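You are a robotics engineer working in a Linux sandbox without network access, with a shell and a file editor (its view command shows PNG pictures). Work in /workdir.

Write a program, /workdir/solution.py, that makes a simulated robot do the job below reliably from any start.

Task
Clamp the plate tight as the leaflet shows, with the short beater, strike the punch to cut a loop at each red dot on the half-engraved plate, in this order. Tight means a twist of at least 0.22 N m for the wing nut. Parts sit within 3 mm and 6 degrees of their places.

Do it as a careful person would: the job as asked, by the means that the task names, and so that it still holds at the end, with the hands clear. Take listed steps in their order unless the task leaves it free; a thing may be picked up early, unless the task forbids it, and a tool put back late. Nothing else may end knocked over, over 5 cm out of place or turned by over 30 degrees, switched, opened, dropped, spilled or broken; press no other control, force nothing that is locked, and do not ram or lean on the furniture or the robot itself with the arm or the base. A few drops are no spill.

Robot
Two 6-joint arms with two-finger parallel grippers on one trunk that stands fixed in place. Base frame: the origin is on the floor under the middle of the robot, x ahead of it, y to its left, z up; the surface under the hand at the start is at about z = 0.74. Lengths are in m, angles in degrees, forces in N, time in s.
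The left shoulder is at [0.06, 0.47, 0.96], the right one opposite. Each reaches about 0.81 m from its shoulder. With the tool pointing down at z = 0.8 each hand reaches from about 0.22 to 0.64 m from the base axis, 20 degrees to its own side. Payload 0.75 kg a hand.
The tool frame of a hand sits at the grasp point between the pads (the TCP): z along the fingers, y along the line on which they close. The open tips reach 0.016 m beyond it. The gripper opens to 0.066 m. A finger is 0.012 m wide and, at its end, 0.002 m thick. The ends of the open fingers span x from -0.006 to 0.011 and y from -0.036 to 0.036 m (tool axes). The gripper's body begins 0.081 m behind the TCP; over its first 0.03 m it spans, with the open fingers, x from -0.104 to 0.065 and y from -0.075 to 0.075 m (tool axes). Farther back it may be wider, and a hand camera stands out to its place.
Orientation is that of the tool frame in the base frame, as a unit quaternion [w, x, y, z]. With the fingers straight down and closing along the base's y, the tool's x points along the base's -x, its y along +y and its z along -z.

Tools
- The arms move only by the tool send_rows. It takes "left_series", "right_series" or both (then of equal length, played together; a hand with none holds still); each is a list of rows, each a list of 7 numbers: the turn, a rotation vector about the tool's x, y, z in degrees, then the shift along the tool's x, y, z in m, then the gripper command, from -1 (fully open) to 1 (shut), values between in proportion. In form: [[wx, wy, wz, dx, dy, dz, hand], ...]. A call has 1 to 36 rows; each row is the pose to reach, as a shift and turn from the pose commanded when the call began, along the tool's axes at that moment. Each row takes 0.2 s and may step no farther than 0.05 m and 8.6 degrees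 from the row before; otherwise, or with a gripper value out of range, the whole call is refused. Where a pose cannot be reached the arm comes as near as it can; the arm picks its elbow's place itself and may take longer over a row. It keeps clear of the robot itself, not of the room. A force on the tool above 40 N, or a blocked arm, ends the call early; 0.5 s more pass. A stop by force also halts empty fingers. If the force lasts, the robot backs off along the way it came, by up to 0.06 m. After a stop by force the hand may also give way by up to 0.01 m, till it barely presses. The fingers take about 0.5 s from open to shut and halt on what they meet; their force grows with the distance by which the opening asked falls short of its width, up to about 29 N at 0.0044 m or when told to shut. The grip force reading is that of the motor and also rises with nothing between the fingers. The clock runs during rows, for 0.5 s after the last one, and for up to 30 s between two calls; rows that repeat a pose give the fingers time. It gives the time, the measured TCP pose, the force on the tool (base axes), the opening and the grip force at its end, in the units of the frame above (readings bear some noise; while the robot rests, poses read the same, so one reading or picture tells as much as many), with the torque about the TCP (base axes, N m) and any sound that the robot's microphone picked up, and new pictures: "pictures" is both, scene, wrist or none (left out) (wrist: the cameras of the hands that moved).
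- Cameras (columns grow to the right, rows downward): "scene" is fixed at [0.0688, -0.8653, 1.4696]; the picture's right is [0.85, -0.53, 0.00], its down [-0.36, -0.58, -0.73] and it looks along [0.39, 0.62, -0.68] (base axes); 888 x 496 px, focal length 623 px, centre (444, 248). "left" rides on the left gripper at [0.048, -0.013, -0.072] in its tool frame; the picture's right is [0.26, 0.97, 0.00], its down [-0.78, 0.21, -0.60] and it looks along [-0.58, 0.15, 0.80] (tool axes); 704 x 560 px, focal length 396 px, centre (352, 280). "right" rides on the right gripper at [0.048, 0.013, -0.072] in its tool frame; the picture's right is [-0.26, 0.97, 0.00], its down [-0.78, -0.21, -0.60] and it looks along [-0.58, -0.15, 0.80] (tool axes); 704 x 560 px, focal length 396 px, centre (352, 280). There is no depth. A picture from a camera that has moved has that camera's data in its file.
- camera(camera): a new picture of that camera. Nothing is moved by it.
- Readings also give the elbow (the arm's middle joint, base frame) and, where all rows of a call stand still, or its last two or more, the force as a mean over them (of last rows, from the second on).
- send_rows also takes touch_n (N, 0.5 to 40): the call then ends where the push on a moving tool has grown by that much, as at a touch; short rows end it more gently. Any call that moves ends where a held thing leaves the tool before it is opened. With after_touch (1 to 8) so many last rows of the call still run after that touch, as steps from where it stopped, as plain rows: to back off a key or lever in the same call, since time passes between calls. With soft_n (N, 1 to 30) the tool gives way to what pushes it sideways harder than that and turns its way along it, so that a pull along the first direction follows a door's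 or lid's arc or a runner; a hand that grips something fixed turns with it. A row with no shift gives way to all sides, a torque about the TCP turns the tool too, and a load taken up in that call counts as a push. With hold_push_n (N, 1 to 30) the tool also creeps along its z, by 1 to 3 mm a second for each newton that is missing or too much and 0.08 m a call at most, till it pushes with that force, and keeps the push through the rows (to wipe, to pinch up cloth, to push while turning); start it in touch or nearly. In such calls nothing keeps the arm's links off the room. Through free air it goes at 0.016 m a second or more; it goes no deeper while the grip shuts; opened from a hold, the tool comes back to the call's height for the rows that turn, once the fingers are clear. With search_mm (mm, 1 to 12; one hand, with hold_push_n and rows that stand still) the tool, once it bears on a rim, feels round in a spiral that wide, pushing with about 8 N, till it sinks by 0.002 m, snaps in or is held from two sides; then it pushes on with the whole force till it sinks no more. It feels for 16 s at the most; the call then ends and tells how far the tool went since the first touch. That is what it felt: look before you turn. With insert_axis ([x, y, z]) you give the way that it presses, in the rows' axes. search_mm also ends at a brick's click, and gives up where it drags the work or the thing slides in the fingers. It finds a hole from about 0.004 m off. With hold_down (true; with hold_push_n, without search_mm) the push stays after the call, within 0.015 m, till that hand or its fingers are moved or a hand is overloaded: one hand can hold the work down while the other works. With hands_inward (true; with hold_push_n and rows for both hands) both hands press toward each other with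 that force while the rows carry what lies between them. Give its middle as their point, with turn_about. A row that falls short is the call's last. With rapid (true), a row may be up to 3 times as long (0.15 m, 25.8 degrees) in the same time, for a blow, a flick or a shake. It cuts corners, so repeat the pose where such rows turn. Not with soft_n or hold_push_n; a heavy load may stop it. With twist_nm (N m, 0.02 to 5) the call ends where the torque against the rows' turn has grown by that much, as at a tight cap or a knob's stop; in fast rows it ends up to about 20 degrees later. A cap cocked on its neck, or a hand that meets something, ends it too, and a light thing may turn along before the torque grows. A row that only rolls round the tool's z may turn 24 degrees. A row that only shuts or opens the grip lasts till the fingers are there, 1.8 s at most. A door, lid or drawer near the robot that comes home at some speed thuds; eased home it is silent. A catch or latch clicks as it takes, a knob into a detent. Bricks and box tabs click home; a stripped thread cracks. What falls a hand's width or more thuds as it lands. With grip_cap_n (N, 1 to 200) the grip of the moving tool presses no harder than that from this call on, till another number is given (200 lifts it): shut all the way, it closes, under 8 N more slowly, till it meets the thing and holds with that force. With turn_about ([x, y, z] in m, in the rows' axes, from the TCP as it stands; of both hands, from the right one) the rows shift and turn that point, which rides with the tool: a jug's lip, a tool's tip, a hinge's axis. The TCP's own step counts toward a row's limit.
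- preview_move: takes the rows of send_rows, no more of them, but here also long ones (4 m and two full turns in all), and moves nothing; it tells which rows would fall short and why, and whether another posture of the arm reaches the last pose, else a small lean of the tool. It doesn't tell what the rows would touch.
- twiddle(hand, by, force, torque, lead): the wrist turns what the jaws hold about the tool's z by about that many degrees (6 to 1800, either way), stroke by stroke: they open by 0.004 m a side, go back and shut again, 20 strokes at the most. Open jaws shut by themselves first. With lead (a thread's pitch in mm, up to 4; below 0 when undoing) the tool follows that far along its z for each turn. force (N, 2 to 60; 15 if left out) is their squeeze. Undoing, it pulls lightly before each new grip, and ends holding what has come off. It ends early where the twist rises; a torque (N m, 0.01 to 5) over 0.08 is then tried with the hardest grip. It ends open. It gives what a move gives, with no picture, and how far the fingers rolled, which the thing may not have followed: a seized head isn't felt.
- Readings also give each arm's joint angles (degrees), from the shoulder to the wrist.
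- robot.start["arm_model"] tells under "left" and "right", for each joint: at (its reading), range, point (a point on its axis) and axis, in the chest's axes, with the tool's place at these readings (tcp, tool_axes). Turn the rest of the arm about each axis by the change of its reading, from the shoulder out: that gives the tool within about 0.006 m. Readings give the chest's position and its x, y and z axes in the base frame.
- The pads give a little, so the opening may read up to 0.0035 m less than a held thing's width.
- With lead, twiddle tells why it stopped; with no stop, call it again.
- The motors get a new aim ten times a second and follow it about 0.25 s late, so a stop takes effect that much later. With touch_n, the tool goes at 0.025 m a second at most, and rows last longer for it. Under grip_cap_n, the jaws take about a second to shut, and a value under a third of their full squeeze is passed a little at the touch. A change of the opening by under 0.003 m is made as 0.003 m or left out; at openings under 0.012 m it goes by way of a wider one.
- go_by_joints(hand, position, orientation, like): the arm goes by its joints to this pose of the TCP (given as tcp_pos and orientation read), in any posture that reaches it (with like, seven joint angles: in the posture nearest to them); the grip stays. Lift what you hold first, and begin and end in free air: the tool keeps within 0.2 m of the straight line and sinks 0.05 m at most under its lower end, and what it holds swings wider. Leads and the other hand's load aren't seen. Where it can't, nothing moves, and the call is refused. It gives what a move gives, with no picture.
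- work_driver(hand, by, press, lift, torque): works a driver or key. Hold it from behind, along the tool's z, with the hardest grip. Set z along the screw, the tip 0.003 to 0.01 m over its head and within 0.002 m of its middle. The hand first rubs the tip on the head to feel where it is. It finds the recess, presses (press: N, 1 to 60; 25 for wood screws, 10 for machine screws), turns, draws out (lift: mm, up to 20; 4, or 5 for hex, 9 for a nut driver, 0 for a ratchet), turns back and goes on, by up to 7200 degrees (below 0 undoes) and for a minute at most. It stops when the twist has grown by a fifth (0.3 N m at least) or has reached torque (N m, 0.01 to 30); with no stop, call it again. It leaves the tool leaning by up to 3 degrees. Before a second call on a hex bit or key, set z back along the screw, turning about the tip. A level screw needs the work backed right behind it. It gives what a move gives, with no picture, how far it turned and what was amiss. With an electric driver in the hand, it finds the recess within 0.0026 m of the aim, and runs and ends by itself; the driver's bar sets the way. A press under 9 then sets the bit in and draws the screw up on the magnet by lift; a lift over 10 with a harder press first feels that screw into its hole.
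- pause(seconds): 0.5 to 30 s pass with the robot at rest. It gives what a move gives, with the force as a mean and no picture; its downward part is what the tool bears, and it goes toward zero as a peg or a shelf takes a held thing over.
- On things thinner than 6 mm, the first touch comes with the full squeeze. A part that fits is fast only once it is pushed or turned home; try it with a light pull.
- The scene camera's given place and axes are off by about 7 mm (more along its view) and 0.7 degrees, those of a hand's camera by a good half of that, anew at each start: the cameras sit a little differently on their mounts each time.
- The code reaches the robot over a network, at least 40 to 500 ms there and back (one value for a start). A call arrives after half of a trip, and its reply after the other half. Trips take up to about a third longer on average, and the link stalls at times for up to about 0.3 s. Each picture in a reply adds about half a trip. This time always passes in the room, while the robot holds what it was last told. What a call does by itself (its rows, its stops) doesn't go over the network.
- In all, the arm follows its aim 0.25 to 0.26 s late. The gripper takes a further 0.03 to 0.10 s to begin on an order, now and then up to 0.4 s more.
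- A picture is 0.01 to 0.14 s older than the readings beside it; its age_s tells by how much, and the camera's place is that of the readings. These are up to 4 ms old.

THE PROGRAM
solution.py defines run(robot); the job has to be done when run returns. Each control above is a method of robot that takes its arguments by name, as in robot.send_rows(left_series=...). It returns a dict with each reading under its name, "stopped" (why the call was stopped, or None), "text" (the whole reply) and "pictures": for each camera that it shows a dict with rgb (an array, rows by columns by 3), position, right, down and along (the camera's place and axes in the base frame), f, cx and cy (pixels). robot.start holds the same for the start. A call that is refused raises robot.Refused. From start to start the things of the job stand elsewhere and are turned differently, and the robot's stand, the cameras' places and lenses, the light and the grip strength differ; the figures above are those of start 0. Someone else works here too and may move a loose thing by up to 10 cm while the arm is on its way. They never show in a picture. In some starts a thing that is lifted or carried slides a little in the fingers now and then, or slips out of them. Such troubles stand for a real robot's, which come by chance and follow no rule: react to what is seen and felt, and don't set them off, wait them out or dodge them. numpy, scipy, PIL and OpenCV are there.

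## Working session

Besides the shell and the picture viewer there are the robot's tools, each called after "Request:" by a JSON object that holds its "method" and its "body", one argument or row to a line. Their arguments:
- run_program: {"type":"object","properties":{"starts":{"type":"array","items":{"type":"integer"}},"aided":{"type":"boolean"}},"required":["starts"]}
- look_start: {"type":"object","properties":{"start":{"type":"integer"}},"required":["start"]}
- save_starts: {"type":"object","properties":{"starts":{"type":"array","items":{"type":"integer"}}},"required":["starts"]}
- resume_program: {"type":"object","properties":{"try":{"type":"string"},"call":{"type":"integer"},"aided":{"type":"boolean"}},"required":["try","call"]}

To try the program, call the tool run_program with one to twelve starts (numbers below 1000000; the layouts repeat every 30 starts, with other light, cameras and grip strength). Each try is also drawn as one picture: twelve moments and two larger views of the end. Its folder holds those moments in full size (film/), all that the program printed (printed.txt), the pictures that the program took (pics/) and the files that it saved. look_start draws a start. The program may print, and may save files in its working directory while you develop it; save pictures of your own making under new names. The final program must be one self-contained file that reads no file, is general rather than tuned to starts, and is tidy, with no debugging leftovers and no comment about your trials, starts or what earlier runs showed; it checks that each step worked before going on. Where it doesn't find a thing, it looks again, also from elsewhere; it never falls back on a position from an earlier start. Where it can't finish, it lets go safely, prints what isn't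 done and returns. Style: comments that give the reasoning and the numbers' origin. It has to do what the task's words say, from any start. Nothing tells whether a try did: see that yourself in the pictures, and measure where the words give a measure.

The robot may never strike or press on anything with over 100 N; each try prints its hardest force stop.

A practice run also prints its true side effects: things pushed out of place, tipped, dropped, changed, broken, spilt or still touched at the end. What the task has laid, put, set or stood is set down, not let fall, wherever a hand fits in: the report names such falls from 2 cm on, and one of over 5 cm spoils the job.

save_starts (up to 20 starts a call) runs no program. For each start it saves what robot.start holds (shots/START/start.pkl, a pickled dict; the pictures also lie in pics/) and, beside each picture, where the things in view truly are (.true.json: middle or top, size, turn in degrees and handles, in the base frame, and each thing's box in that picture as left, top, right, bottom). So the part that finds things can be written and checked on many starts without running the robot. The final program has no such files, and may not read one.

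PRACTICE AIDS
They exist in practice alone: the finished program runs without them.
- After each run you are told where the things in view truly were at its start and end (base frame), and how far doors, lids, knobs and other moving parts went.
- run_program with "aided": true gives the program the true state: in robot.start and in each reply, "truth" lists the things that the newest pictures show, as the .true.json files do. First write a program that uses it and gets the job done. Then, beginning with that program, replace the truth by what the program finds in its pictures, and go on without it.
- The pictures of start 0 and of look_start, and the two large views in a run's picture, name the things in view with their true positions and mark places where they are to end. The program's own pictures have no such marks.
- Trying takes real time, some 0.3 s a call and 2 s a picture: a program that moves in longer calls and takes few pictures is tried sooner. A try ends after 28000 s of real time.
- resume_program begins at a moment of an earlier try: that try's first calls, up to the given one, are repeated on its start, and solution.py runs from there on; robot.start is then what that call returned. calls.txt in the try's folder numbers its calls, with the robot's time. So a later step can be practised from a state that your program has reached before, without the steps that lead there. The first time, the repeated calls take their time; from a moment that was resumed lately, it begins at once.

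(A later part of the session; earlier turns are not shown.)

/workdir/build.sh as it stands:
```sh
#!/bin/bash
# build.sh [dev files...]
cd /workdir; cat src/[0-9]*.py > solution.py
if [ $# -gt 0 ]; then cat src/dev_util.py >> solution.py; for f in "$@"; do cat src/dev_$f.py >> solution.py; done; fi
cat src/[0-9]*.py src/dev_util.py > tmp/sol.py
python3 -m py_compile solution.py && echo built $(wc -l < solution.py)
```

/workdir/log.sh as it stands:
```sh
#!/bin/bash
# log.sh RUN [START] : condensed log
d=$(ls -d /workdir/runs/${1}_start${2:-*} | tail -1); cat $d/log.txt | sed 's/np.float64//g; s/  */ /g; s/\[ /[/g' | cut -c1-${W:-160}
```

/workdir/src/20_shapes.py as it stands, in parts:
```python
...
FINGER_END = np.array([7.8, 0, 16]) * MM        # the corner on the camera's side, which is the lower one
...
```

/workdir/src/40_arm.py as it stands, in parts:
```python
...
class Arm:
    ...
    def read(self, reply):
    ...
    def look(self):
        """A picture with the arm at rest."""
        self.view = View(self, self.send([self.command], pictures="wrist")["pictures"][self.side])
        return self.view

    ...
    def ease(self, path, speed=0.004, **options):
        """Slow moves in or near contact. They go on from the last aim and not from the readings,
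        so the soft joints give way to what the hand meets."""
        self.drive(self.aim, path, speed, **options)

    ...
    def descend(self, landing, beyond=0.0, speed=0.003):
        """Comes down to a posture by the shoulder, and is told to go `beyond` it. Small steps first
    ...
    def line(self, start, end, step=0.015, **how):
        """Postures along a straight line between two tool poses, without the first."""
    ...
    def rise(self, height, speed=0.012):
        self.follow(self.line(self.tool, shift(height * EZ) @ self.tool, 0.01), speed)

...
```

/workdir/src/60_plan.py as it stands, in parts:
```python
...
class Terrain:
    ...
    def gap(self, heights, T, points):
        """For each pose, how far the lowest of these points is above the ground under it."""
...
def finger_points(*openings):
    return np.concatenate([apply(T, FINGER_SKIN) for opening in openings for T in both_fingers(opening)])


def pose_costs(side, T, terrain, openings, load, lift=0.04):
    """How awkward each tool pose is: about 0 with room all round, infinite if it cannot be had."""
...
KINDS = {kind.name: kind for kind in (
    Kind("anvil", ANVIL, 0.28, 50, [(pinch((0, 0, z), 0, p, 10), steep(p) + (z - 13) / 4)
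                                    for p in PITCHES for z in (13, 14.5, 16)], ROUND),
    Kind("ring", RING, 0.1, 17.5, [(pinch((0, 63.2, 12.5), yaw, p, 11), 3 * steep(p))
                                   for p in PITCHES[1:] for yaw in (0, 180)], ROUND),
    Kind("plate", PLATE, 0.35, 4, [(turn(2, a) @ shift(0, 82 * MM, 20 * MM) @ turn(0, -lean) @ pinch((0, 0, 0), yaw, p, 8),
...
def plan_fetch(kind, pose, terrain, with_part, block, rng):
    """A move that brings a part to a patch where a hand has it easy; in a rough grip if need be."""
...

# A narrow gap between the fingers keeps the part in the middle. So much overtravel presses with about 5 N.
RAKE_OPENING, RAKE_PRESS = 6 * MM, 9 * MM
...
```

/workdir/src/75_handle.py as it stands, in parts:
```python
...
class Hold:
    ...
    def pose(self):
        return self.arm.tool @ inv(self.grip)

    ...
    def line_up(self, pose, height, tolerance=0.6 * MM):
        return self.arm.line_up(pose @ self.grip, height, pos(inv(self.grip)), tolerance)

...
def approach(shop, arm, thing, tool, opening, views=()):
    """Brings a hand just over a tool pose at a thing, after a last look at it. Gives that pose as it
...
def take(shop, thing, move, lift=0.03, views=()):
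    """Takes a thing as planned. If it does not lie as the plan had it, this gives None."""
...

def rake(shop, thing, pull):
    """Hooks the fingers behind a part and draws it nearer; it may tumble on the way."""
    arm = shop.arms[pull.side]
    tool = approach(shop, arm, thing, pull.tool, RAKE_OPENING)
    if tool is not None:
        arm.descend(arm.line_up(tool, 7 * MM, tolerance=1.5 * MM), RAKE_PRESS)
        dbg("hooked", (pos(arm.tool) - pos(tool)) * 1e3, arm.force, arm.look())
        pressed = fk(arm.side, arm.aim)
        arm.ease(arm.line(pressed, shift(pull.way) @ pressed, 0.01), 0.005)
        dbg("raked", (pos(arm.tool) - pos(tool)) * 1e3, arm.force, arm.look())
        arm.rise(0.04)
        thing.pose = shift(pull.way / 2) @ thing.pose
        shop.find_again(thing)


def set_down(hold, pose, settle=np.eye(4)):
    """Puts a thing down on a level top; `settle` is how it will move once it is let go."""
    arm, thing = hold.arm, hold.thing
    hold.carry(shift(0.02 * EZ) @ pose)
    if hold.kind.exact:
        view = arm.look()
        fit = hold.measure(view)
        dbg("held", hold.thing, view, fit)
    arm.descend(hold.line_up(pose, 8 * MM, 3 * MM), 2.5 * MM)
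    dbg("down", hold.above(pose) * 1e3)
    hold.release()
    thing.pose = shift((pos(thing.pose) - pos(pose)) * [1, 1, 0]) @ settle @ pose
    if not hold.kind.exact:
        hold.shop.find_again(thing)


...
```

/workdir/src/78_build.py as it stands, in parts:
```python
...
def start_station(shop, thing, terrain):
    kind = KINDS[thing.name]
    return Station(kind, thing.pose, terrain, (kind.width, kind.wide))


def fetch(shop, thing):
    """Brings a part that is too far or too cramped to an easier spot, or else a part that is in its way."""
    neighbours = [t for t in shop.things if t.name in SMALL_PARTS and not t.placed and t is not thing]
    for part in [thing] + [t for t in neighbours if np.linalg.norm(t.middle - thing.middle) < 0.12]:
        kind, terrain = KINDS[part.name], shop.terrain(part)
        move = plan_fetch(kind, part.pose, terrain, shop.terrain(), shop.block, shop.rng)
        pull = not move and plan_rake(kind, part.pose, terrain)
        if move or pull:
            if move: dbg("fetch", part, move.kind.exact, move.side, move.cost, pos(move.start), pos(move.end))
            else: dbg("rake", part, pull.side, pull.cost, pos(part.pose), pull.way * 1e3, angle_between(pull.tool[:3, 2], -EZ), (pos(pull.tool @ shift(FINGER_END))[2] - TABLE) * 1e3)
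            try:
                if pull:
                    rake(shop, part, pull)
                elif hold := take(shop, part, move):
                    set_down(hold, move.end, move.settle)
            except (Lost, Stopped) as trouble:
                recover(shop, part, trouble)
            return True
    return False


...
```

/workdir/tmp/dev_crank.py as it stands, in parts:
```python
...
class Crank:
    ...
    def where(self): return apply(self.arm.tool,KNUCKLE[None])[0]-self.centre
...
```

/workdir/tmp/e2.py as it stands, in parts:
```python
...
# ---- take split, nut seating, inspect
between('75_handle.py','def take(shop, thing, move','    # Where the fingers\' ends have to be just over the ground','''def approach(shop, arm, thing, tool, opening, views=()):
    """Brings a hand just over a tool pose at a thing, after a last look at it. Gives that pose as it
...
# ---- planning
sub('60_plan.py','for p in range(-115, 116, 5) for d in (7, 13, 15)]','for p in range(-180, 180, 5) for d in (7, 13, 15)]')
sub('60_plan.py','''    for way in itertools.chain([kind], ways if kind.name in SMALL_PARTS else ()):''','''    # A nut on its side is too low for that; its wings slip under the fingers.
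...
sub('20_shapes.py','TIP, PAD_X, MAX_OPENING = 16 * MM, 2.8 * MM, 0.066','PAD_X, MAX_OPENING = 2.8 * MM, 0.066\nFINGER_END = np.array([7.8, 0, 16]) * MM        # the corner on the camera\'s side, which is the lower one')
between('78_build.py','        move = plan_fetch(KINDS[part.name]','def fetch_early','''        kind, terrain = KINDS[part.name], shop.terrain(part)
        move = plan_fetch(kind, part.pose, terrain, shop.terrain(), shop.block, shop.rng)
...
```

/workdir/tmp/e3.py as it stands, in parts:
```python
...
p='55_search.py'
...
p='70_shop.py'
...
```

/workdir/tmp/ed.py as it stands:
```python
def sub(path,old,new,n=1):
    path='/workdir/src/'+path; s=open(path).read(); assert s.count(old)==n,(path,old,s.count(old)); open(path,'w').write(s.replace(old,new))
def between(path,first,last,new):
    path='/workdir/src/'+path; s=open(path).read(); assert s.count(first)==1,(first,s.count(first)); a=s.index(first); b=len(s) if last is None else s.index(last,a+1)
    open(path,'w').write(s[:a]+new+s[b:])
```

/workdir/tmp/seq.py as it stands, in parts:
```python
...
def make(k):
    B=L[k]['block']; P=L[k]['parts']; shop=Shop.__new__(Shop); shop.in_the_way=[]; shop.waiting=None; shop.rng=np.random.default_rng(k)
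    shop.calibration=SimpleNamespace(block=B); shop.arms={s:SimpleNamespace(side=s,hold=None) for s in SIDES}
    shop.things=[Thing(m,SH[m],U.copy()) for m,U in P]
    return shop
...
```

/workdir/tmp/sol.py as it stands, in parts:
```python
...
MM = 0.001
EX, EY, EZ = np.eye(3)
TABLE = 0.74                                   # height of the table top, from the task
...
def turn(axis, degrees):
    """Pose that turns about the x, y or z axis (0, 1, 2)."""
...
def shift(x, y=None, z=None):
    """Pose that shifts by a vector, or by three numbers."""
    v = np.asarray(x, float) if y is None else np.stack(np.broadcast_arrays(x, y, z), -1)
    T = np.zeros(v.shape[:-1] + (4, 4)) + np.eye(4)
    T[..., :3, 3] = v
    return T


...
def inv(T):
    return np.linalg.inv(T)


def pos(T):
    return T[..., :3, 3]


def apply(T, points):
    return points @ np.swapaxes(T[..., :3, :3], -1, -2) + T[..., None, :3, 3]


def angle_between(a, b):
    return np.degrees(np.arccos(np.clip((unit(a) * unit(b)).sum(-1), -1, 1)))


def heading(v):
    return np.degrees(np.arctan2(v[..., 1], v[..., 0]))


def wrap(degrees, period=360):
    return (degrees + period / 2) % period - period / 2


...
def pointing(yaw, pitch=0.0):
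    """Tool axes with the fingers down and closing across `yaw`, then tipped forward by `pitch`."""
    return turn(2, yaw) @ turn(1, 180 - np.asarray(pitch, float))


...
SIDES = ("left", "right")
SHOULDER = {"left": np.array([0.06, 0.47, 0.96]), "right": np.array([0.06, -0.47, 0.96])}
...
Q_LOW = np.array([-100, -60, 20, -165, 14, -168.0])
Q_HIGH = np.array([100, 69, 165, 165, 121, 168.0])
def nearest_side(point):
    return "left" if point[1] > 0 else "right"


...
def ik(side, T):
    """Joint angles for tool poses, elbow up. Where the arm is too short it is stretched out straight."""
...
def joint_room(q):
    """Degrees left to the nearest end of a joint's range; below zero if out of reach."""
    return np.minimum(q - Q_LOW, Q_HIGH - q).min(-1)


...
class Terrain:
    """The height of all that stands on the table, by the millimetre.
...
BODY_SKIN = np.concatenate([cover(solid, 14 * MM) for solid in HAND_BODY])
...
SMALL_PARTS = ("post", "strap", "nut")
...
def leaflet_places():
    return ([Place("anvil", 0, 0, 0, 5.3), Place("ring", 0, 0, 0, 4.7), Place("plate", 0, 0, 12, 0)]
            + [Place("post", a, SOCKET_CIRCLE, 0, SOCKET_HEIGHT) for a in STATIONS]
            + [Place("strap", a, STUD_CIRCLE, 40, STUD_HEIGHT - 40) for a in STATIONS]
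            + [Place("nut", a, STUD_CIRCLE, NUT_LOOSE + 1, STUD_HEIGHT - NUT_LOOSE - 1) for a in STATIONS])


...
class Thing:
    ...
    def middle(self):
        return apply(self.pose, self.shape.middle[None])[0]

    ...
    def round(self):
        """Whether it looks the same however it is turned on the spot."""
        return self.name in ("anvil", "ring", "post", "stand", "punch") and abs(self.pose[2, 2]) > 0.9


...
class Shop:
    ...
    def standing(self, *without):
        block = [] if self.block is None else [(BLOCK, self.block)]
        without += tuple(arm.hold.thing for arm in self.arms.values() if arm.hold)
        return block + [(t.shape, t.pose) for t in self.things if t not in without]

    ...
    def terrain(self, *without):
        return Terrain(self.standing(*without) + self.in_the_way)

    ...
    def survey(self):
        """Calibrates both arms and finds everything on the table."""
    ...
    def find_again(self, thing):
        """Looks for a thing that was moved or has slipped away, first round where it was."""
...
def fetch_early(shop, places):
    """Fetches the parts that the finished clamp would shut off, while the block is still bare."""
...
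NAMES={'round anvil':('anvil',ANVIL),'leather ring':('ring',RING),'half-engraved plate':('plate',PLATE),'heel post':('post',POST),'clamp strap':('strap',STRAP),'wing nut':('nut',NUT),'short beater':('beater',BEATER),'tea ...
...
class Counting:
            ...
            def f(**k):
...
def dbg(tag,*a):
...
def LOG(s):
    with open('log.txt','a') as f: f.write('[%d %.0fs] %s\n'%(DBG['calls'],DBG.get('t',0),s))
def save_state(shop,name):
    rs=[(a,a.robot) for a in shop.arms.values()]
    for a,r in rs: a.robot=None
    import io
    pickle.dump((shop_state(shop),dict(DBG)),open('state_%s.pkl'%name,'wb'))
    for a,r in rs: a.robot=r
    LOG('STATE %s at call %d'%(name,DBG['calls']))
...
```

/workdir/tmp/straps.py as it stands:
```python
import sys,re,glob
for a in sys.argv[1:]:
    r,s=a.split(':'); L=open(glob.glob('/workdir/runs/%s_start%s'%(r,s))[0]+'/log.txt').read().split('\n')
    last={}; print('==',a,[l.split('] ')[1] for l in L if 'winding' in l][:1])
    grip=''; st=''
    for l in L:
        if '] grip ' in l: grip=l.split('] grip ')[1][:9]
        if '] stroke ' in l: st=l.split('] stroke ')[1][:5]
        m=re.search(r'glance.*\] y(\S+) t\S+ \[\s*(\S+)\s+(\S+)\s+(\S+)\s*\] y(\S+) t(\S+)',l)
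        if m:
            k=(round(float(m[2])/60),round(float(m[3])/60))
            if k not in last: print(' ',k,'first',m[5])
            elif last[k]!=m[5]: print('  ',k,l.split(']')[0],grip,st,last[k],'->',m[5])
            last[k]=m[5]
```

```bash
cd /workdir; cat src/20_shapes.py | sed -n 95,190p
```

```text
BLOCK_HEIGHT, BLOCK_RADIUS = 30, 151.4
STUD_CIRCLE, STUD_HEIGHT, SOCKET_CIRCLE, SOCKET_HEIGHT, SCREW_CIRCLE = 108, 68.4, 135, 9.5, 125
STATIONS = (0, 120, -120)


def polar(radius, degrees):
    return radius * np.array([np.cos(np.radians(degrees)), np.sin(np.radians(degrees))])


def block_shape(stud_contrast):
    slab = Solid(lathe([(BLOCK_RADIUS, -BLOCK_HEIGHT), (BLOCK_RADIUS, -1)], n=72))
    seen = [Solid(lathe([(53.4, 0), (53.4, 4.7)], n=72), PALE)]
    dark = tuple(-np.array(PALE))
    rims = [Rim(BLOCK_RADIUS, -1, "far", BROWN), Rim(25.5, 5.3, "near", dark), Rim(25.5, 0, "far", dark)]
    for a in STATIONS:
        seen.append(Solid(lathe([(12.6, 0), (12.6, SOCKET_HEIGHT)], polar(SOCKET_CIRCLE, a)), (0.4, 0, 0.6)))
        seen.append(Solid(lathe([(3.85, 0), (3.85, STUD_HEIGHT - 1), (2.9, STUD_HEIGHT)],
                                polar(STUD_CIRCLE, a), 24), stud_contrast))
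        rims.append(Rim(5.5, 0.5, "all", (0.5, -1, 0), polar(SCREW_CIRCLE, a + 60)))
    return Shape([slab] + seen, rims, outlined=seen)


BLOCK = block_shape(STEEL_ON_WOOD)
BLOCK_CLOSE = block_shape(None)                 # seen from low down, a stud has anything behind it


def turned_shape(radius, height, chamfer):
    """A steel cylinder. Its colour is the table's, but the top's chamfer always shows."""
    profile = [(radius - chamfer, 0), (radius, chamfer), (radius, height - chamfer), (radius - chamfer, height)]
    return Shape([Solid(lathe(profile))],
                 [Rim(radius, height - chamfer, "near", PALE), Rim(radius, chamfer, "near", PALE, facing=-1)],
                 blur=1.9)


def beater_section(x, half_width, height, radius, inset=0):
    """Corners of a cut across the beater: a box with round edges."""
    return np.concatenate([circle(radius - inset, x, (y, z), 12)[:, [2, 0, 1]]
                           for y in (radius - half_width, half_width - radius) for z in (radius, height - radius)])


# Every part's frame is at the middle of its foot, with z up as it sits in the finished job.
ANVIL = turned_shape(25, 18, 1)
POST = turned_shape(9, 40, 1)
RING = Shape([Solid(lathe([(70.4, 0), (72, 1.6), (72, 16.4), (70.4, 18)], n=72), BROWN)],
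             [Rim(54.5, 16.4, "near", (0, -1.5, 0)), Rim(54.5, 1.6, "far", (0, -1.5, 0))], hollow=(54.5, 0))
DOT_CIRCLE, DOT_ANGLES, PLATE_FLOOR = 52, (154, 180, 206), 9
DOTS = np.array([[*polar(DOT_CIRCLE, a), PLATE_FLOOR] for a in DOT_ANGLES]) * MM
PLATE = Shape([Solid(lathe([(74, 0), (80, 8), (85.5, 26), (84, 28)], n=72))],
              [Rim(85.1, 26.4, "all", (0.7, 0, 0.6)), Rim(82.6, 26.4, "all", (-0.7, 0, -0.3))]
              + [Rim(3, PLATE_FLOOR, "all", (0, 1, -0.5), polar(DOT_CIRCLE, a)) for a in DOT_ANGLES],
              outlined=[], hollow=(77, PLATE_FLOOR))
STRAP = Shape([Solid(box((-34, 34), (-9, 9), (0, 12)), BLUE)],
              [Rim(4.5, 12, "all", (-1, 0, 0)), Rim(4.5, 0, "all", (-1, 0, 0), facing=-1)])
WING = ((6.8, 2.5), (16.2, 6.4), (20.8, 14), (20.2, 21.7), (19.2, 24.2), (15.9, 25.5), (12, 24.6), (6.9, 11))
NUT = Shape([Solid(lathe([(9.7, 0), (7.8, 10.8)], n=32), GOLD)]
            + [Solid([(s * x, y, z) for x, z in WING for y in (-2.3, 2.3)], GOLD) for s in (1, -1)])
BEATER = Shape([Solid(np.concatenate([beater_section(*s) for s in sections]), BROWN) for sections in (
    ((125, 27.3, 44.3, 10, 5.5), (123.3, 27.3, 44.3, 10, 1.7), (119, 27.3, 44.3, 10), (68, 26.5, 43.3, 10),
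     (-64, 15.9, 31, 7.5)),
    ((-63, 15.9, 31, 7.5), (-122, 15.8, 28.5, 7.5), (-125, 15.8, 28.5, 7.5, 2)))], blur=2)
PUNCH = Shape([Solid(lathe([(1, 10), (3.7, 21), (4.7, 30), (5.45, 46), (6.7, 97)], n=24), TEAL),
               Solid(lathe([(6.7, 97), (8.1, 113), (8.2, 117), (6.2, 119.3), (3, 120)], n=24)),
               Solid(lathe([(0.3, 0), (1, 10)], n=24))], blur=1.6)
STAND = Shape([Solid(lathe([(30, 0), (32, 2), (32, 40), (30, 42)]), (0, 0.6, 0.8))])
PUNCH_IN_STAND = 6 * MM                         # the floor of the stand's hole
LEAFLET = Shape([Solid([(x, y, z) for y in (-210, 210) for x, z in ((0, 0), (0, 8), (110, 265), (193, 0))], PALE)])

# The hand in tool axes. A finger is a wedge that thickens from its tip; it is given for a shut
# hand and moves out by half the opening. The slim one is what the hand's own camera sees of it.
PAD_X, MAX_OPENING = 2.8 * MM, 0.066
FINGER_END = np.array([7.8, 0, 16]) * MM        # the corner on the camera's side, which is the lower one
FINGER = Solid(np.concatenate([box((2.8 - w, 2.8 + w), y, (z,)) for w, y, z in (
    (5, (0, 2), 16), (11, (0, 10), 0), (24, (3.5, 26), -30), (31, (5, 38), -46), (24, (7, 40), -66))]))
SLIM_FINGER = Solid(np.r_[box((-2.0, 7.7), (0, 2.1), (16,)), box((-28.5, 34.2), (7.0,), (-60,)),
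                          box((-18, 23.6), (33.3,), (-60,))], (-1, 0, 0))
FINGER_EDGES = (((16.3, 18.9, -25), (7.9, 2.5, 15)), ((6.7, 0.07, 16), (-1, -0.05, 15.7)),
                ((-2.4, 0.05, 14.7), (-16.3, 3.8, -25)))
HAND_BODY = [Solid(box((-26, 22), (-88, 88), (-93, -64))),                        # rail
             Solid(np.r_[box((20, 66), (-25, 25), (-86, -72)), box((40, 62), (-22, 22), (-64,))]),  # camera
             Solid(np.r_[box((-126, -40), (-38, 38), (-130, -108)), box((-116, -96), (-38, 38), (-88,))]),
             Solid(box((-42, 32), (-36, 36), (-215, -92)))]                        # motor and wrist

# The robot's own deck and turrets (base frame), as near as it lets a hand come to them.
TRUNK = Shape([Solid(box((0, 175), (-700, 700), (700, 833)))]
              + [Solid(lathe([(112, 700), (112, 990)], at[:2] / MM, 24)) for at in SHOULDER.values()])


def both_fingers(opening):
    return [flip @ shift(0, opening / 2, 0) for flip in (np.eye(4), np.diag([1, -1, 1, 1.0]))]


def arm_shapes(side, q, opening):
    """Forearm, hand and fingers as (shape, pose) pairs."""
    frames = links(side, q)
    return ([(Shape([Solid(lathe([(45, 0), (45, 330)], n=8))]), frames[2]), (Shape(HAND_BODY), frames[5])]
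            + [(Shape([FINGER]), frames[5] @ T) for T in both_fingers(opening)])
```

```bash
cd /workdir/tmp; python3 straps.py $(ls -d ../runs/058_* | sed 's/.*058_start/058:/') 2>&1 | cut -c1-150 | head -120
```

```text
== 058:101 ['winding right 90 1 42']
  (-1, -1) first -120.0
  (-1, 2) first 119.0
  (2, 0) first 0.0
== 058:102 ['winding right 180 0 10']
  (-1, -2) first -120.0
  (-1, 2) first 120.0
  (2, 0) first 180.0
   (2, 0) [957 1861s tips 38 w 2203  180.0 -> -180.0
   (-1, -2) [1028 1976s tips 105  2288  -120.0 -> -124.0
== 058:103 []
== 058:105 ['winding left 90 0.8 46']
  (-1, -2) first -121.0
  (-1, 2) first 120.0
  (2, 0) first -180.0
   (2, 0) [1154 2265s tips 46 w 645 F -180.0 -> 176.0
   (2, 0) [1184 2324s tips 49 w 826 F 176.0 -> 168.0
   (2, 0) [1228 2413s tips 48 w 1005  168.0 -> 159.0
   (2, 0) [1272 2503s tips 44 w 1185  159.0 -> 148.0
   (2, 0) [1302 2562s tips 45 w 1365  148.0 -> 145.0
   (-1, -2) [1556 3019s tips -11  2236  -121.0 -> -123.0
   (-1, -2) [1575 3048s tips 95 w 2281  -123.0 -> -124.0
== 058:116 []
== 058:117 ['winding left 90 1 34']
  (-1, -2) first -120.0
  (-1, 2) first -59.0
  (2, 0) first -180.0
   (2, 0) [1363 2207s WING 46 w 2229  -180.0 -> 179.0
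   (2, 0) [1385 2236s tips 50 w 2301  179.0 -> 177.0
   (2, 0) [1399 2257s tips 17 w 2308  177.0 -> 176.0
   (2, 0) [1421 2289s tips 15 w 2333  176.0 -> 172.0
   (-1, 2) [1458 2336s tips 105  2166  -59.0 -> -60.0
   (-1, 2) [1468 2350s tips 91 w 2189  -60.0 -> -61.0
   (-1, -2) [1471 2360s tips 91 w 2189  -120.0 -> -121.0
  (-1, -1) first -123.0
== 058:90 ['winding right 90 1 24']
  (-1, -2) first 60.0
  (-1, 2) first -60.0
  (2, 0) first 0.0
   (2, 0) [1236 2054s tips 50 w 2246  0.0 -> -3.0
   (2, 0) [1252 2078s tips -19  2255  -3.0 -> -4.0
   (2, 0) [1268 2098s WING 46 w 2275  -4.0 -> -5.0
   (2, 0) [1281 2116s WING 21 w 2283  -5.0 -> -6.0
   (2, 0) [1292 2132s WING 18 w 2279  -6.0 -> -7.0
== 058:91 []
== 058:93 []
== 058:95 ['winding right 180 0 12']
  (-1, -2) first -120.0
  (-1, 1) first 120.0
  (2, 0) first 180.0
   (2, 0) [950 1754s tips 59 w 2221  180.0 -> -179.0
   (-1, 1) [952 1758s tips 59 w 2221  120.0 -> 121.0
== 058:96 ['winding right 90 1 46']
  (-1, -2) first 59.0
  (-1, 2) first 120.0
  (2, 0) first 0.0
   (2, 0) [1180 2056s WING 39 w 2210  0.0 -> 1.0
   (-1, -2) [1218 2123s tips 105  2202  59.0 -> 60.0
   (-1, -2) [1249 2162s tips 105  2241  60.0 -> 57.0
== 058:99 ['winding right 90 1 42']
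  (-1, -2) first -120.0
  (-1, 2) first 121.0
  (2, 0) first 0.0
   (2, 0) [1243 1997s WING 44 w 2148  0.0 -> 8.0
   (2, 0) [1262 2017s WING 44 w 2148  8.0 -> 10.0
   (2, 0) [1289 2055s tips 50 w 2148  10.0 -> 9.0
   (2, 0) [1309 2084s tips -0 w 2251  9.0 -> 10.0
```

```bash
cd /workdir; cp -r src tmp/src_bak_s12; cat tmp/ed.py; cat > tmp/e1.py <<'EOF'
from ed import *
between('60_plan.py', '# A narrow gap between the fingers keeps the part', '\x00', '') if 0 else None
s=open('../src/60_plan.py').read()
i=s.index('# A narrow gap between the fingers keeps the part')
s=s[:i]+'''RAKE_OPENING = 6 * MM                           # a narrow gap between the fingers keeps the part in the middle


def plan_rake(kind, pose, terrain, with_part, block, rng):
    """For a part that no grip suits: the best of many random ways to sweep it nearer, or out from
    behind the block, with the fingers as low as they can go."""
    corners, fingers = apply(pose, kind.shape.corners), finger_points(RAKE_OPENING)
    top = corners[:, 2].max()
    crest = corners[corners[:, 2] > top - 6 * MM].mean(0)
    ends, sweeps = fingers[fingers[:, 2] > -20 * MM], []
    for side in SIDES:
        veer, swing, pitch, back, aside, length = rng.uniform((-110, -45, 15, 0.005, -0.025, 0.03),
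                                                              (110, 45, 62, 0.04, 0.025, 0.09), (20000, 6)).T
        # Frames at the crest, with x along the way that the part is to go.
        frames = shift(*crest[:2], TABLE) @ turn(2, heading(SHOULDER[side] - crest) + veer)
        tools = frames @ shift(-back, aside, 0) @ pointing(180 + swing - veer, pitch) @ shift(-FINGER_END)
        k = np.flatnonzero(joint_room(ik(side, shift(5 * MM * EZ) @ tools)) > -3)
        frames, tools, ways = frames[k], tools[k], length[k, None] * frames[k, :3, 0]
        path = shift(np.linspace(0, ways, 5)) @ tools
        floor = np.min([ground.gap(ground.tight, T, fingers) for ground, T in zip([with_part] + 4 * [terrain], path)], 0)
        path = shift(0, 0, 1.5 * MM - floor) @ path
        # The fingers have to come down below the crest on both sides of its line.
        x, y, z = np.moveaxis(apply(inv(frames) @ path[0], ends), -1, 0)
        bites = [np.where(abs(y - line) < 3 * MM, top - TABLE - z, 0) for line in (5 * MM, -5 * MM)]
        bite = np.minimum(*np.max(bites, -1))
        idle = -np.where(np.maximum(*bites) > 3 * MM, x, -1).max(-1) - 8 * MM
        moves = ways - np.maximum(idle, 0)[:, None] * frames[:, :3, 0]
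        places = crest + np.array([0 * moves, moves])
        remote = (np.linalg.norm(places - SHOULDER[side], axis=-1)
                  - 0.5 * np.minimum(np.linalg.norm(places - pos(block), axis=-1), 0.23))
        gain = remote[0] - remote[1]
        # The part needs bare table to move on.
        free = np.min([terrain.gap(terrain.tight, shift(s * moves + MM * EZ) @ pose, kind.shape.corners[::3])
                       for s in (0.33, 0.66, 1)], 0) > 0
        k = np.flatnonzero((bite > 5 * MM) & (gain > 4 * MM) & (idle < 0.03) & free)
        costs = (pose_costs(side, path[:, k], terrain, (RAKE_OPENING,), 0, 0.02).max(0, initial=0)
                 - np.minimum(bite[k] / (4 * MM), 3) - gain[k] / 0.02)
        sweeps += [SimpleNamespace(side=side, tool=path[0, i], way=ways[i], move=moves[i], cost=cost, bite=bite[i], gain=gain[i])
                   for i, cost in zip(k, costs) if np.isfinite(cost)]
    return min(sweeps, key=lambda sweep: sweep.cost, default=None)
'''
open('../src/60_plan.py','w').write(s)
between('75_handle.py','def rake(shop','def set_down','''def rake(shop, thing, sweep):
    """Sweeps a part along the table with the fingers; it may turn or tumble on the way."""
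    arm = shop.arms[sweep.side]
    tool = approach(shop, arm, thing, sweep.tool, RAKE_OPENING)
    if tool is not None:
        arm.descend(arm.line_up(tool, 7 * MM, tolerance=1.5 * MM))
        dbg("hooked", (pos(arm.tool) - pos(tool)) * 1e3, arm.force, arm.look())
        arm.ease(arm.line(tool, shift(sweep.way) @ tool, 0.01), 0.005)
        dbg("raked", (pos(arm.tool) - pos(tool) - sweep.way) * 1e3, arm.force, arm.look())
        arm.rise(0.04)
        thing.pose = shift(sweep.move) @ thing.pose
        shop.find_again(thing)


''')
between('78_build.py','''        kind, terrain = KINDS[part.name], shop.terrain(part)''','''                elif hold := take(shop, part, move):''','''        situation = KINDS[part.name], part.pose, shop.terrain(part), shop.terrain(), shop.block, shop.rng
        move = plan_fetch(*situation)
        sweep = not move and plan_rake(*situation)
        if move or sweep:
            if move: dbg("fetch", part, move.kind.exact, move.side, move.cost, pos(move.start), pos(move.end))
            else: dbg("rake", part, sweep.side, sweep.cost, pos(part.pose) * 1e3, sweep.way * 1e3, angle_between(sweep.tool[:3, 2], -EZ), (pos(sweep.tool @ shift(FINGER_END))[2] - TABLE) * 1e3)
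            try:
                if sweep:
                    rake(shop, part, sweep)
''')
EOF
cd tmp; python3 e1.py; cd ..; ./build.sh r; cat > tmp/far2.py <<'EOF'
from seq import *
for k in (3,13,16,18,19,23,26,29):
    shop=make(k)
    for t in shop.things:
        if t.name=='nut' and (t.middle[0]>.55 or abs(t.middle[1])<.2):
            a=start_station(shop,t,shop.terrain(t)).least
            if a>=3.5:
                t0=time.time(); p=plan_rake(KINDS['nut'],t.pose,shop.terrain(t),shop.terrain(),shop.block,shop.rng)
                r=t.middle-SHOULDER[nearest_side(t.middle)]
                print(k,(t.middle*1e3).round(),'least %.1f'%a,'reach %.0f at %.0f'%(np.hypot(*r[:2])*1e3,heading(r)),'xrel %.0f'%wrap(heading(t.pose[:3,0])-heading(r),180),'zrel %.0f'%wrap(heading(t.pose[:3,2])-heading(r)),
                  p and (p.side,round(p.cost,1),(p.way*1e3).round(),(p.move*1e3).round(),'bite %.0f gain %.0f'%(p.bite*1e3,p.gain*1e3),'pitch %.0f'%angle_between(p.tool[:3,2],-EZ),'end',((pos(p.tool@shift(FINGER_END))-t.middle*[1,1,0]-[0,0,TABLE])*1e3).round(),ik(p.side,p.tool).round()),'%.0fs'%(time.time()-t0),flush=True)
EOF
cd tmp; python3 far2.py 2>&1 | sed 's/np.float64//g; s/array//g; s/  */ /g'
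```

```text
def sub(path,old,new,n=1):
    path='/workdir/src/'+path; s=open(path).read(); assert s.count(old)==n,(path,old,s.count(old)); open(path,'w').write(s.replace(old,new))
def between(path,first,last,new):
    path='/workdir/src/'+path; s=open(path).read(); assert s.count(first)==1,(first,s.count(first)); a=s.index(first); b=len(s) if last is None else s.index(last,a+1)
    open(path,'w').write(s[:a]+new+s[b:])
built 2974
3 [ 684. -164. 747.] least inf reach 695 at 26 xrel 50 zrel 140 None 2s
13 [631. -44. 747.] least inf reach 712 at 37 xrel -81 zrel 9 ('right', (-1.4), ([-17., -45., 0.]), ([-15., -40., 0.]), 'bite 5 gain 39', 'pitch 39', 'end', ([-0., 11., 15.]), ([38., 69., 38., -5., 34., 7.])) 2s
16 [ 649. -228. 747.] least inf reach 637 at 22 xrel 14 zrel 104 ('right', (-6.0), ([-76., -43., 0.]), ([-73., -42., 0.]), 'bite 18 gain 78', 'pitch 30', 'end', ([29., 11., 2.]), ([ 21., 62., 51., 7., 38., -13.])) 8s
18 [ 703. -265. 747.] least inf reach 675 at 18 xrel -41 zrel -131 ('right', (-5.3), ([-70., -49., 0.]), ([-65., -45., 0.]), 'bite 13 gain 72', 'pitch 46', 'end', ([34., 27., 7.]), ([ 15., 67., 47., 34., 26., -45.])) 4s
19 [ 620. -220. 747.] least inf reach 613 at 24 xrel -64 zrel -154 ('right', (-6.4), ([-82., -33., 0.]), ([-82., -33., 0.]), 'bite 11 gain 82', 'pitch 25', 'end', ([19., 13., 9.]), ([24., 56., 60., 2., 39., -4.])) 6s
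23 [ 683. -151. 747.] least inf reach 700 at 27 xrel 49 zrel -41 ('right', (-3.1), ([-33., -48., 0.]), ([-32., -45., 0.]), 'bite 9 gain 47', 'pitch 51', 'end', ([11., 30., 12.]), ([ 34., 68., 47., -51., 26., 64.])) 3s
26 [ 755. -262. 747.] least inf reach 725 at 17 xrel 48 zrel -42 ('right', (-0.8), ([ 7., -52., 0.]), ([ 7., -52., 0.]), 'bite 15 gain 6', 'pitch 48', 'end', ([-8., 26., 4.]), ([ 17., 67., 48., 20., 18., -24.])) 2s
```

```bash
cd /workdir/tmp; cat top.py; sed -n 1,75p ../src/10_kin.py | grep -n "Q_LOW\|Q_HIGH\|def joint_room" ; grep -n -A8 "def joint_room" ../src/10_kin.py; python3 - <<'EOF'
from seq import *
for k in (3,13):
    shop=make(k); print(k,pos(shop.block)*1e3)
    for t in shop.things: print('  ',t.name,(t.middle*1e3).round(),round(heading(t.pose[:3,0])))
EOF
./../log.sh 058 103 | head -40
```

```text
from seq import *
ims=[]
for k,c in ((3,(684,-164)),(13,(631,-44)),(23,(683,-151)),(26,(755,-262)),(18,(703,-265)),(19,(620,-220))):
    shop=make(k); T=Terrain(shop.standing(),0); i,j=((np.array(c)*MM-T.CORNER)/MM).astype(int)
    h=(T.tight[i-130:i+70,j-130:j+70]-TABLE)/MM
    im=cv2.applyColorMap(np.clip(h*6,0,255).astype(np.uint8),cv2.COLORMAP_TURBO)[::-1,::-1]
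    im=cv2.resize(im,None,fx=2.2,fy=2.2,interpolation=cv2.INTER_NEAREST)
    r=unit(np.array(c)*MM-SHOULDER['right'][:2]); p=np.array([70,70])*2.2
    cv2.line(im,tuple(p.astype(int)),tuple((p+r[::-1]*250).astype(int)),(255,255,255),1); cv2.putText(im,str(k),(5,430),0,.8,(255,255,255),2)
    ims.append(im)
cv2.imwrite('a.png',mont(ims,3))
162:def joint_room(q):
163-    """Degrees left to the nearest end of a joint's range; below zero if out of reach."""
164-    return np.minimum(q - Q_LOW, Q_HIGH - q).min(-1)
165-
166-
167-def posture(side, T, near, point=np.zeros(3), keep=()):
168-    """Joint angles for a tool pose. At the end of the reach, or with some joints kept as in `near`,
169-    the hand tips a little instead, so that `point` (tool frame) still gets to its place."""
170-    q = ik(side, T)
3 [ 507.22 -112.19  770.46]
   anvil [435. 300. 749.] -37
   ring [567. 141. 749.] 84
   plate [373. 155. 754.] -89
   post [ 495. -354.  760.] 177
   strap [ 621. -314.  746.] -20
   post [ 454. -556.  760.] -47
   strap [ 345. -325.  746.] -19
   post [ 556. -345.  760.] 172
   strap [ 332. -219.  746.] 50
   nut [ 723. -477.  747.] 119
   nut [ 569. -605.  747.] 134
   nut [ 684. -164.  747.] -104
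   beater [ 496. -446.  762.] 3
   punch [552. 286. 806.] -107
   stand [554. 288. 761.] -107
   leaflet [ 840. -132.  873.] 2
13 [458.01  45.2  770.18]
   anvil [313. 175. 749.] -50
   ring [566. 311. 749.] -117
   plate [351. 322. 754.] -1
   post [ 555. -118.  760.] 40
   strap [ 412. -156.  746.] 111
   post [ 317. -271.  760.] -46
   strap [ 490. -245.  746.] -152
   post [ 288. -151.  760.] -42
   strap [ 579. -200.  746.] -166
   nut [318. -95. 747.] -37
   nut [631. -44. 747.] 136
   nut [ 416. -281.  747.] -3
   beater [ 652. -424.  762.] 50
   punch [556. 471. 806.] -52
   stand [555. 473. 761.] -52
   leaflet [790.  77. 873.] 5
[47 102s] find stand 0 [(0.68)]
[47 102s] find ring 0 [(0.97)]
[47 102s] find plate 0 [(0.92)]
[47 102s] find beater 0 [(0.98)]
[47 102s] find strap 0 [(0.99), (0.97), (0.93)]
[47 102s] find nut 0 [(0.96), (0.95), (0.96)]
[47 102s] find anvil 0 [(0.85)]
[47 102s] find post 0 [(0.81), (0.84), (0.68)]
[47 102s] STATE cal at call 47
[47 102s] fetch nut False right 7.877 [0.63 -0.05 0.75] [0.53 -0.32 0.75]
[50 141s] take nut m0.96/91 [-0.8 -0.1 1.3] #1
[51 143s] line_up 0 0.767
[52 144s] descend 0 0.03615 0.04159 1.614 6.184
[53 146s] at [0.01 -0.08 -0.09] [0.89 0.68 -1. ] 5.6679845
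[54 148s] width 0
[54 148s] TROUBLE the nut is not in the hand
[57 151s] dropped nut [0.63 -0.05 0.75] [-139.4 -139.9 -23.4] y-37.0 t110 [185.8 -78.7 -23.4] y-155.0 t110 #2
[62 162s] find nut 0 [(0.84)] [650.86 -38.51 750.81] [-0. 0.94 -0.34]
[62 162s] STATE fetched at call 62
[62 162s] plan anvil left True 0.3888 0.3888 0 10 10
[65 202s] take anvil m0.70/189 [1.6 -2. -1.2] #3
[68 207s] line_up 2 1.132
[70 209s] descend 1 0.1172 -0.02794 3.915 4.857
[71 210s] at [-0.08 -0.19 -0.1 ] [0.06 0.66 0.29] 4.1835904
[72 212s] width 0.049
[73 214s] lifted anvil 7.307 6.243 [2.81 0.28] [-0.7 0. -7.9]
[77 223s] line_up 1 0.3718
[77 223s] align anvil m0.90/182 m0.96/159 [0.12 -0.31 0.68] [7.12 0.02 19.57] #4
[82 229s] line_up 3 0.8027
[82 229s] align anvil m0.94/183 m0.94/140 [0.16 -0.74 0.79] [7.18 0.01 19.52] #5
[84 231s] descend 1 0.5 0.01421 1.803 5.029
[85 233s] press 2.751 2.5 [-4.9 4.8 1.4] [-0.84 0.46]
[86 236s] press 2.405 2.5 [0.9 -0.4 5.6] [-0.32 0.43]
[87 237s] press 2.296 2.8 [-2.9 5. 5.8] [0.22 -0.6 ]
[87 237s] seat 2.296 [-2.9 5. 5.8]
[91 242s] inspect anvil m0.96/126 m0.94/201 [0.3 0.23 0.41 0.71 0.6 0.01] #6
[91 242s] met anvil [-0.31 -0.55 -0.3 ] 0.6626 -45
[91 242s] STATE p0 at call 91
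[91 242s] plan ring left True 0.07278 0.07278 0 0 0
[93 253s] take ring m1.00/233 [-1.2 0.7 -1.4] #7
```

```bash
cd /workdir/tmp; cat > far3.py <<'EOF'
from seq import *
import inspect as I
shop=make(3); t=[t for t in shop.things if t.name=='nut'][2]
kind=KINDS['nut']; pose=t.pose; terrain=shop.terrain(t); with_part=shop.terrain(); block=shop.block; rng=shop.rng
corners, fingers = apply(pose, kind.shape.corners), finger_points(RAKE_OPENING)
top = corners[:, 2].max(); crest = corners[corners[:, 2] > top - 6 * MM].mean(0); print(crest*1e3,(top-TABLE)*1e3,Q_LOW,Q_HIGH)
# lowest tip height reachable at offsets around the crest, ignoring the nut
side='right'; out=heading(crest-SHOULDER[side])
swing,pitch,roll=np.array(list(itertools.product(range(-45,46,5),range(15,70,3),(0,-30,30,-60,60,90)))).T
for al in (-10,0,5,10,20):
  row=[]
  for sd in (-25,-12,0,12,25):
    T=shift(*crest[:2],TABLE)@turn(2,out)@shift(al*MM,sd*MM,0)@pointing(swing,pitch)@turn(2,roll)@shift(-FINGER_END)
    fl=np.minimum(terrain.gap(terrain.tight,T,fingers),terrain.gap(terrain.wide,T,BODY_SKIN)-MM)
    h=1.5*MM-fl
    T=shift(0,0,h)@T
    c=pose_costs(side,T,terrain,(RAKE_OPENING,),0,.02)
    low=apply(T,fingers)[...,2].min(-1)-TABLE
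    h=np.where(np.isfinite(c),low,9); k=h.argmin(); h0=np.where(roll==0,h,9); k0=h0.argmin()
    row.append('%2.0f(%d,%d,%d)/%2.0f(%d,%d)'%(h[k]*1e3,swing[k],pitch[k],roll[k],h0[k0]*1e3,swing[k0],pitch[k0]))
  print(al,row)
EOF
python3 far3.py
```

```text
[ 691.34 -165.83  757.59] 20.475775249025553 [-100.  -60.   20. -165.   14. -168.] [100.  69. 165. 165. 121. 168.]
-10 [' 1(-5,39,60)/ 2(-5,30)', ' 1(10,39,60)/ 2(30,39)', ' 1(20,39,60)/10(30,39)', ' 1(30,39,60)/16(15,33)', '10(35,42,60)/22(20,33)']
0 [' 1(-5,39,60)/ 2(5,36)', ' 1(5,39,60)/ 4(25,42)', ' 1(15,39,60)/10(25,39)', ' 2(25,42,60)/14(25,39)', ' 9(30,42,60)/19(20,39)']
5 [' 1(-10,39,60)/ 2(-5,36)', ' 1(0,39,60)/ 2(30,54)', ' 1(10,39,60)/ 9(25,42)', ' 1(20,39,60)/14(30,45)', '10(30,48,60)/18(30,42)']
10 [' 1(-10,39,60)/ 2(15,42)', ' 1(0,39,60)/ 5(10,39)', ' 1(10,39,60)/12(25,45)', ' 2(20,42,60)/14(25,45)', '11(25,45,60)/18(25,42)']
20 [' 1(10,45,30)/ 2(15,48)', ' 2(-5,42,60)/ 9(20,48)', ' 2(5,42,60)/16(25,54)', ' 5(15,45,60)/23(25,48)', '10(5,42,30)/24(25,51)']
```

```bash
cd /workdir/tmp; cat > e2.py <<'EOF'
from ed import *
sub('60_plan.py','''        veer, swing, pitch, back, aside, length = rng.uniform((-110, -45, 15, 0.005, -0.025, 0.03),
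                                                              (110, 45, 62, 0.04, 0.025, 0.09), (20000, 6)).T''',
'''        veer, swing, pitch, roll, back, aside, length = rng.uniform(
            (-110, -40, 15, -75, 0.005, -0.025, 0.03), (110, 40, 60, 75, 0.04, 0.025, 0.09), (40000, 7)).T''')
sub('60_plan.py','''        tools = frames @ shift(-back, aside, 0) @ pointing(180 + swing - veer, pitch) @ shift(-FINGER_END)''',
'''        tools = frames @ shift(-back, aside, 0) @ pointing(180 + swing - veer, pitch) @ turn(2, roll) @ shift(-FINGER_END)''')
sub('60_plan.py','''        k = np.flatnonzero((bite > 5 * MM) & (gain > 4 * MM) & (idle < 0.03) & free)
        costs = (pose_costs(side, path[:, k], terrain, (RAKE_OPENING,), 0, 0.02).max(0, initial=0)
                 - np.minimum(bite[k] / (4 * MM), 3) - gain[k] / 0.02)
''','''        k = np.flatnonzero((bite > 5 * MM) & (gain > 4 * MM) & (idle < 0.03) & free)
        costs = (pose_costs(side, path[:, k], terrain, (RAKE_OPENING,), 0, 0.02).max(0, initial=0)
                 - np.minimum(bite[k] / (3 * MM), 4) - gain[k] / 0.025 + (roll[k] / 70) ** 2)
''')
EOF
python3 e2.py; cd ..; ./build.sh r; cd tmp;  python3 far2.py 2>&1 | sed 's/np.float64//g; s/array//g; s/  */ /g'
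```

```text
built 2974
3 [ 684. -164. 747.] least inf reach 695 at 26 xrel 50 zrel 140 ('right', (-1.7), ([ -4., -62., 0.]), ([ -4., -57., 0.]), 'bite 6 gain 35', 'pitch 40', 'end', ([11., 21., 13.]), ([26., 66., 43., 5., 30., 28.])) 5s
13 [631. -44. 747.] least inf reach 712 at 37 xrel -81 zrel 9 ('right', (0.8), ([ 23., -26., 0.]), ([ 20., -23., 0.]), 'bite 6 gain 12', 'pitch 38', 'end', ([-19., 12., 14.]), ([ 40., 65., 45., -10., 33., 50.])) 5s
16 [ 649. -228. 747.] least inf reach 637 at 22 xrel 14 zrel 104 ('right', (-6.2), ([-76., -46., 0.]), ([-72., -43., 0.]), 'bite 15 gain 78', 'pitch 27', 'end', ([33., 3., 2.]), ([ 24., 65., 43., -11., 46., 5.])) 13s
18 [ 703. -265. 747.] least inf reach 675 at 18 xrel -41 zrel -131 ('right', (-4.7), ([-68., -58., 0.]), ([-64., -55., 0.]), 'bite 8 gain 73', 'pitch 45', 'end', ([21., 22., 12.]), ([ 13., 65., 49., 42., 32., -63.])) 9s
19 [ 620. -220. 747.] least inf reach 613 at 24 xrel -64 zrel -154 ('right', (-6.1), ([-48., -42., 0.]), ([-47., -41., 0.]), 'bite 13 gain 63', 'pitch 22', 'end', ([16., 18., 7.]), ([ 25., 58., 56., 3., 45., -20.])) 13s
23 [ 683. -151. 747.] least inf reach 700 at 27 xrel 49 zrel -41 ('right', (-3.8), ([ -3., -76., 0.]), ([ -2., -73., 0.]), 'bite 14 gain 32', 'pitch 37', 'end', ([-10., 31., 3.]), ([ 32., 68., 42., -17., 36., 56.])) 6s
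26 [ 755. -262. 747.] least inf reach 725 at 17 xrel 48 zrel -42 None 3s
```

```bash
cd /workdir/tmp; cat > e3.py <<'EOF'
from ed import *
between('60_plan.py','def plan_rake',None,'''def plan_rake(kind, pose, terrain, with_part, block, rng):
    """For a part that no grip suits: a way to sweep it nearer, or out from behind the block, with the
    fingers as low as they can go. Random sweeps are tried, and then more and more like the best."""
    corners, fingers = apply(pose, kind.shape.corners), finger_points(RAKE_OPENING)
    top = corners[:, 2].max()
    crest = corners[corners[:, 2] > top - 6 * MM].mean(0)

    def judge(side, tries):
        veer, swing, pitch, roll, back, aside, length = tries.T
        # Frames under the crest, with x along the way that the part is to go.
        frames = shift(*crest[:2], TABLE) @ turn(2, heading(SHOULDER[side] - crest) + veer)
        tools = frames @ shift(-back, aside, 0) @ pointing(180 + swing - veer, pitch) @ turn(2, roll) @ shift(-FINGER_END)
        k = np.flatnonzero(joint_room(ik(side, shift(5 * MM * EZ) @ tools)) > -3)
        frames, ways = frames[k], length[k, None] * frames[k, :3, 0]
        path = shift(np.linspace(0, ways, 5)) @ tools[k]
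        floor = np.min([ground.gap(ground.tight, T, fingers) for ground, T in zip([with_part] + 4 * [terrain], path)], 0)
        path = shift(0, 0, 1.5 * MM - floor) @ path
        # The fingers have to come down below the crest on both sides of its line.
        x, y, z = np.moveaxis(apply(inv(frames) @ path[0], fingers[fingers[:, 2] > -20 * MM]), -1, 0)
        bites = [np.where(abs(y - line) < 3 * MM, top - TABLE - z, 0) for line in (5 * MM, -5 * MM)]
        bite = np.minimum(*np.max(bites, -1))
        idle = -np.where(np.maximum(*bites) > 0, x, -1).max(-1) - 8 * MM
        moves = ways - np.maximum(idle, 0)[:, None] * frames[:, :3, 0]
        places = crest + np.array([0 * moves, moves])
        remote = (np.linalg.norm(places - SHOULDER[side], axis=-1)
                  - 0.5 * np.minimum(np.linalg.norm(places - pos(block), axis=-1), 0.23))
        gain = remote[0] - remote[1]
        # The part needs bare table to move on.
        free = np.min([terrain.gap(terrain.tight, shift(s * moves + MM * EZ) @ pose, kind.shape.corners[::3])
                       for s in (0.33, 0.66, 1)], 0) > 0
        good = np.flatnonzero((bite > 0) & (idle < 0.03) & free)
        costs = (pose_costs(side, path[:, good], terrain, (RAKE_OPENING,), 0, 0.02).max(0, initial=0)
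                 + (5 * np.exp(-bite / (7 * MM)) + 4 * np.exp(-gain / 0.03) + (roll[k] / 100) ** 2)[good])
        return [SimpleNamespace(cost=cost, side=side, recipe=tries[k[i]], tool=path[0, i], way=ways[i], move=moves[i], bite=bite[i], gain=gain[i])
                for i, cost in zip(good, costs) if np.isfinite(cost)]

    low, high = np.array([(-110, -40, 15, -75, 0.005, -0.025, 0.03), (110, 40, 60, 75, 0.04, 0.025, 0.09)])
    best = [sweep for side in SIDES for sweep in judge(side, rng.uniform(low, high, (20000, 7)))]
    for spread in (0.12, 0.08, 0.05, 0.03, 0.02, 0.01):
        best = sorted(best, key=lambda sweep: sweep.cost)[:12]
        best += [sweep for old in best
                 for sweep in judge(old.side, np.clip(rng.normal(old.recipe, spread * (high - low), (100, 7)), low, high))]
    return min((sweep for sweep in best if sweep.bite > 5 * MM), key=lambda sweep: sweep.cost, default=None)
''')
EOF
python3 e3.py; cd ..; ./build.sh r; cd tmp;  python3 far2.py 2>&1 | sed 's/np.float64//g; s/array//g; s/  */ /g'
```

```text
built 2980
3 [ 684. -164. 747.] least inf reach 695 at 26 xrel 50 zrel 140 ('right', (3.8), ([ -7., -89., 0.]), ([ -7., -89., 0.]), 'bite 8 gain 56', 'pitch 40', 'end', ([10., 20., 13.]), ([27., 66., 45., -3., 29., 33.])) 7s
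13 [631. -44. 747.] least inf reach 712 at 37 xrel -81 zrel 9 ('right', (4.2), ([ 4., -87., 0.]), ([ 4., -87., 0.]), 'bite 6 gain 62', 'pitch 41', 'end', ([-12., 21., 13.]), ([36., 67., 43., 16., 31., 30.])) 6s
16 [ 649. -228. 747.] least inf reach 637 at 22 xrel 14 zrel 104 ('right', (1.2), ([-73., -52., 0.]), ([-73., -52., 0.]), 'bite 19 gain 83', 'pitch 28', 'end', ([28., 10., 2.]), ([ 21., 62., 49., 6., 41., -12.])) 11s
18 [ 703. -265. 747.] least inf reach 675 at 18 xrel -41 zrel -131 ('right', (2.3), ([-63., -53., 0.]), ([-63., -53., 0.]), 'bite 12 gain 72', 'pitch 40', 'end', ([23., 26., 8.]), ([ 16., 66., 46., 23., 31., -43.])) 8s
19 [ 620. -220. 747.] least inf reach 613 at 24 xrel -64 zrel -154 ('right', (1.1), ([-41., -54., 0.]), ([-41., -54., 0.]), 'bite 19 gain 69', 'pitch 27', 'end', ([24., 27., 2.]), ([ 23., 59., 56., 14., 40., -29.])) 10s
23 [ 683. -151. 747.] least inf reach 700 at 27 xrel 49 zrel -41 ('right', (2.9), ([-24., -81., 0.]), ([-24., -81., 0.]), 'bite 13 gain 53', 'pitch 39', 'end', ([-0., 25., 6.]), ([ 29., 67., 43., 5., 31., -43.])) 6s
26 [ 755. -262. 747.] least inf reach 725 at 17 xrel 48 zrel -42 ('right', (4.4), ([ -6., -59., 0.]), ([ -6., -59., 0.]), 'bite 13 gain 20', 'pitch 47', 'end', ([-5., 28., 7.]), ([ 17., 68., 45., 14., 21., -21.])) 4s
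```

```bash
cd /workdir; cat > src/dev_k.py <<'EOF'

import traceback
def run(robot):
    try:
        robot=Counting(robot); shop, places = Shop(robot), leaflet_places()
        shop.survey(); save_state(shop,'cal')
        _fa=Shop.find_again
        def fa(s,t):
            _fa(s,t); dbg('found',t,t.middle*1e3,heading(t.pose[:3,0]),t.pose[2,2],[ (np.array(x['centre'])*1e3,x['yaw'],x['tilt']) for a in s.arms.values() for x in a.reply.get('truth',[]) if NAMES.get(x['name'],[0])[0]==t.name and np.linalg.norm(x['centre']-t.middle)<.05])
        Shop.find_again=fa
        fetch_early(shop,places); save_state(shop,'fetched')
        clamp = [(KINDS[place.name].shape, shop.block @ place.pose) for place in places]
        dbg('least',[(t.name,round(float(start_station(shop, t, Terrain(shop.standing(t) + clamp)).least),1)) for t in shop.things if t.name in SMALL_PARTS])
    except Exception: LOG(traceback.format_exc()); raise
EOF
./build.sh k
```

```text
built 2979
```

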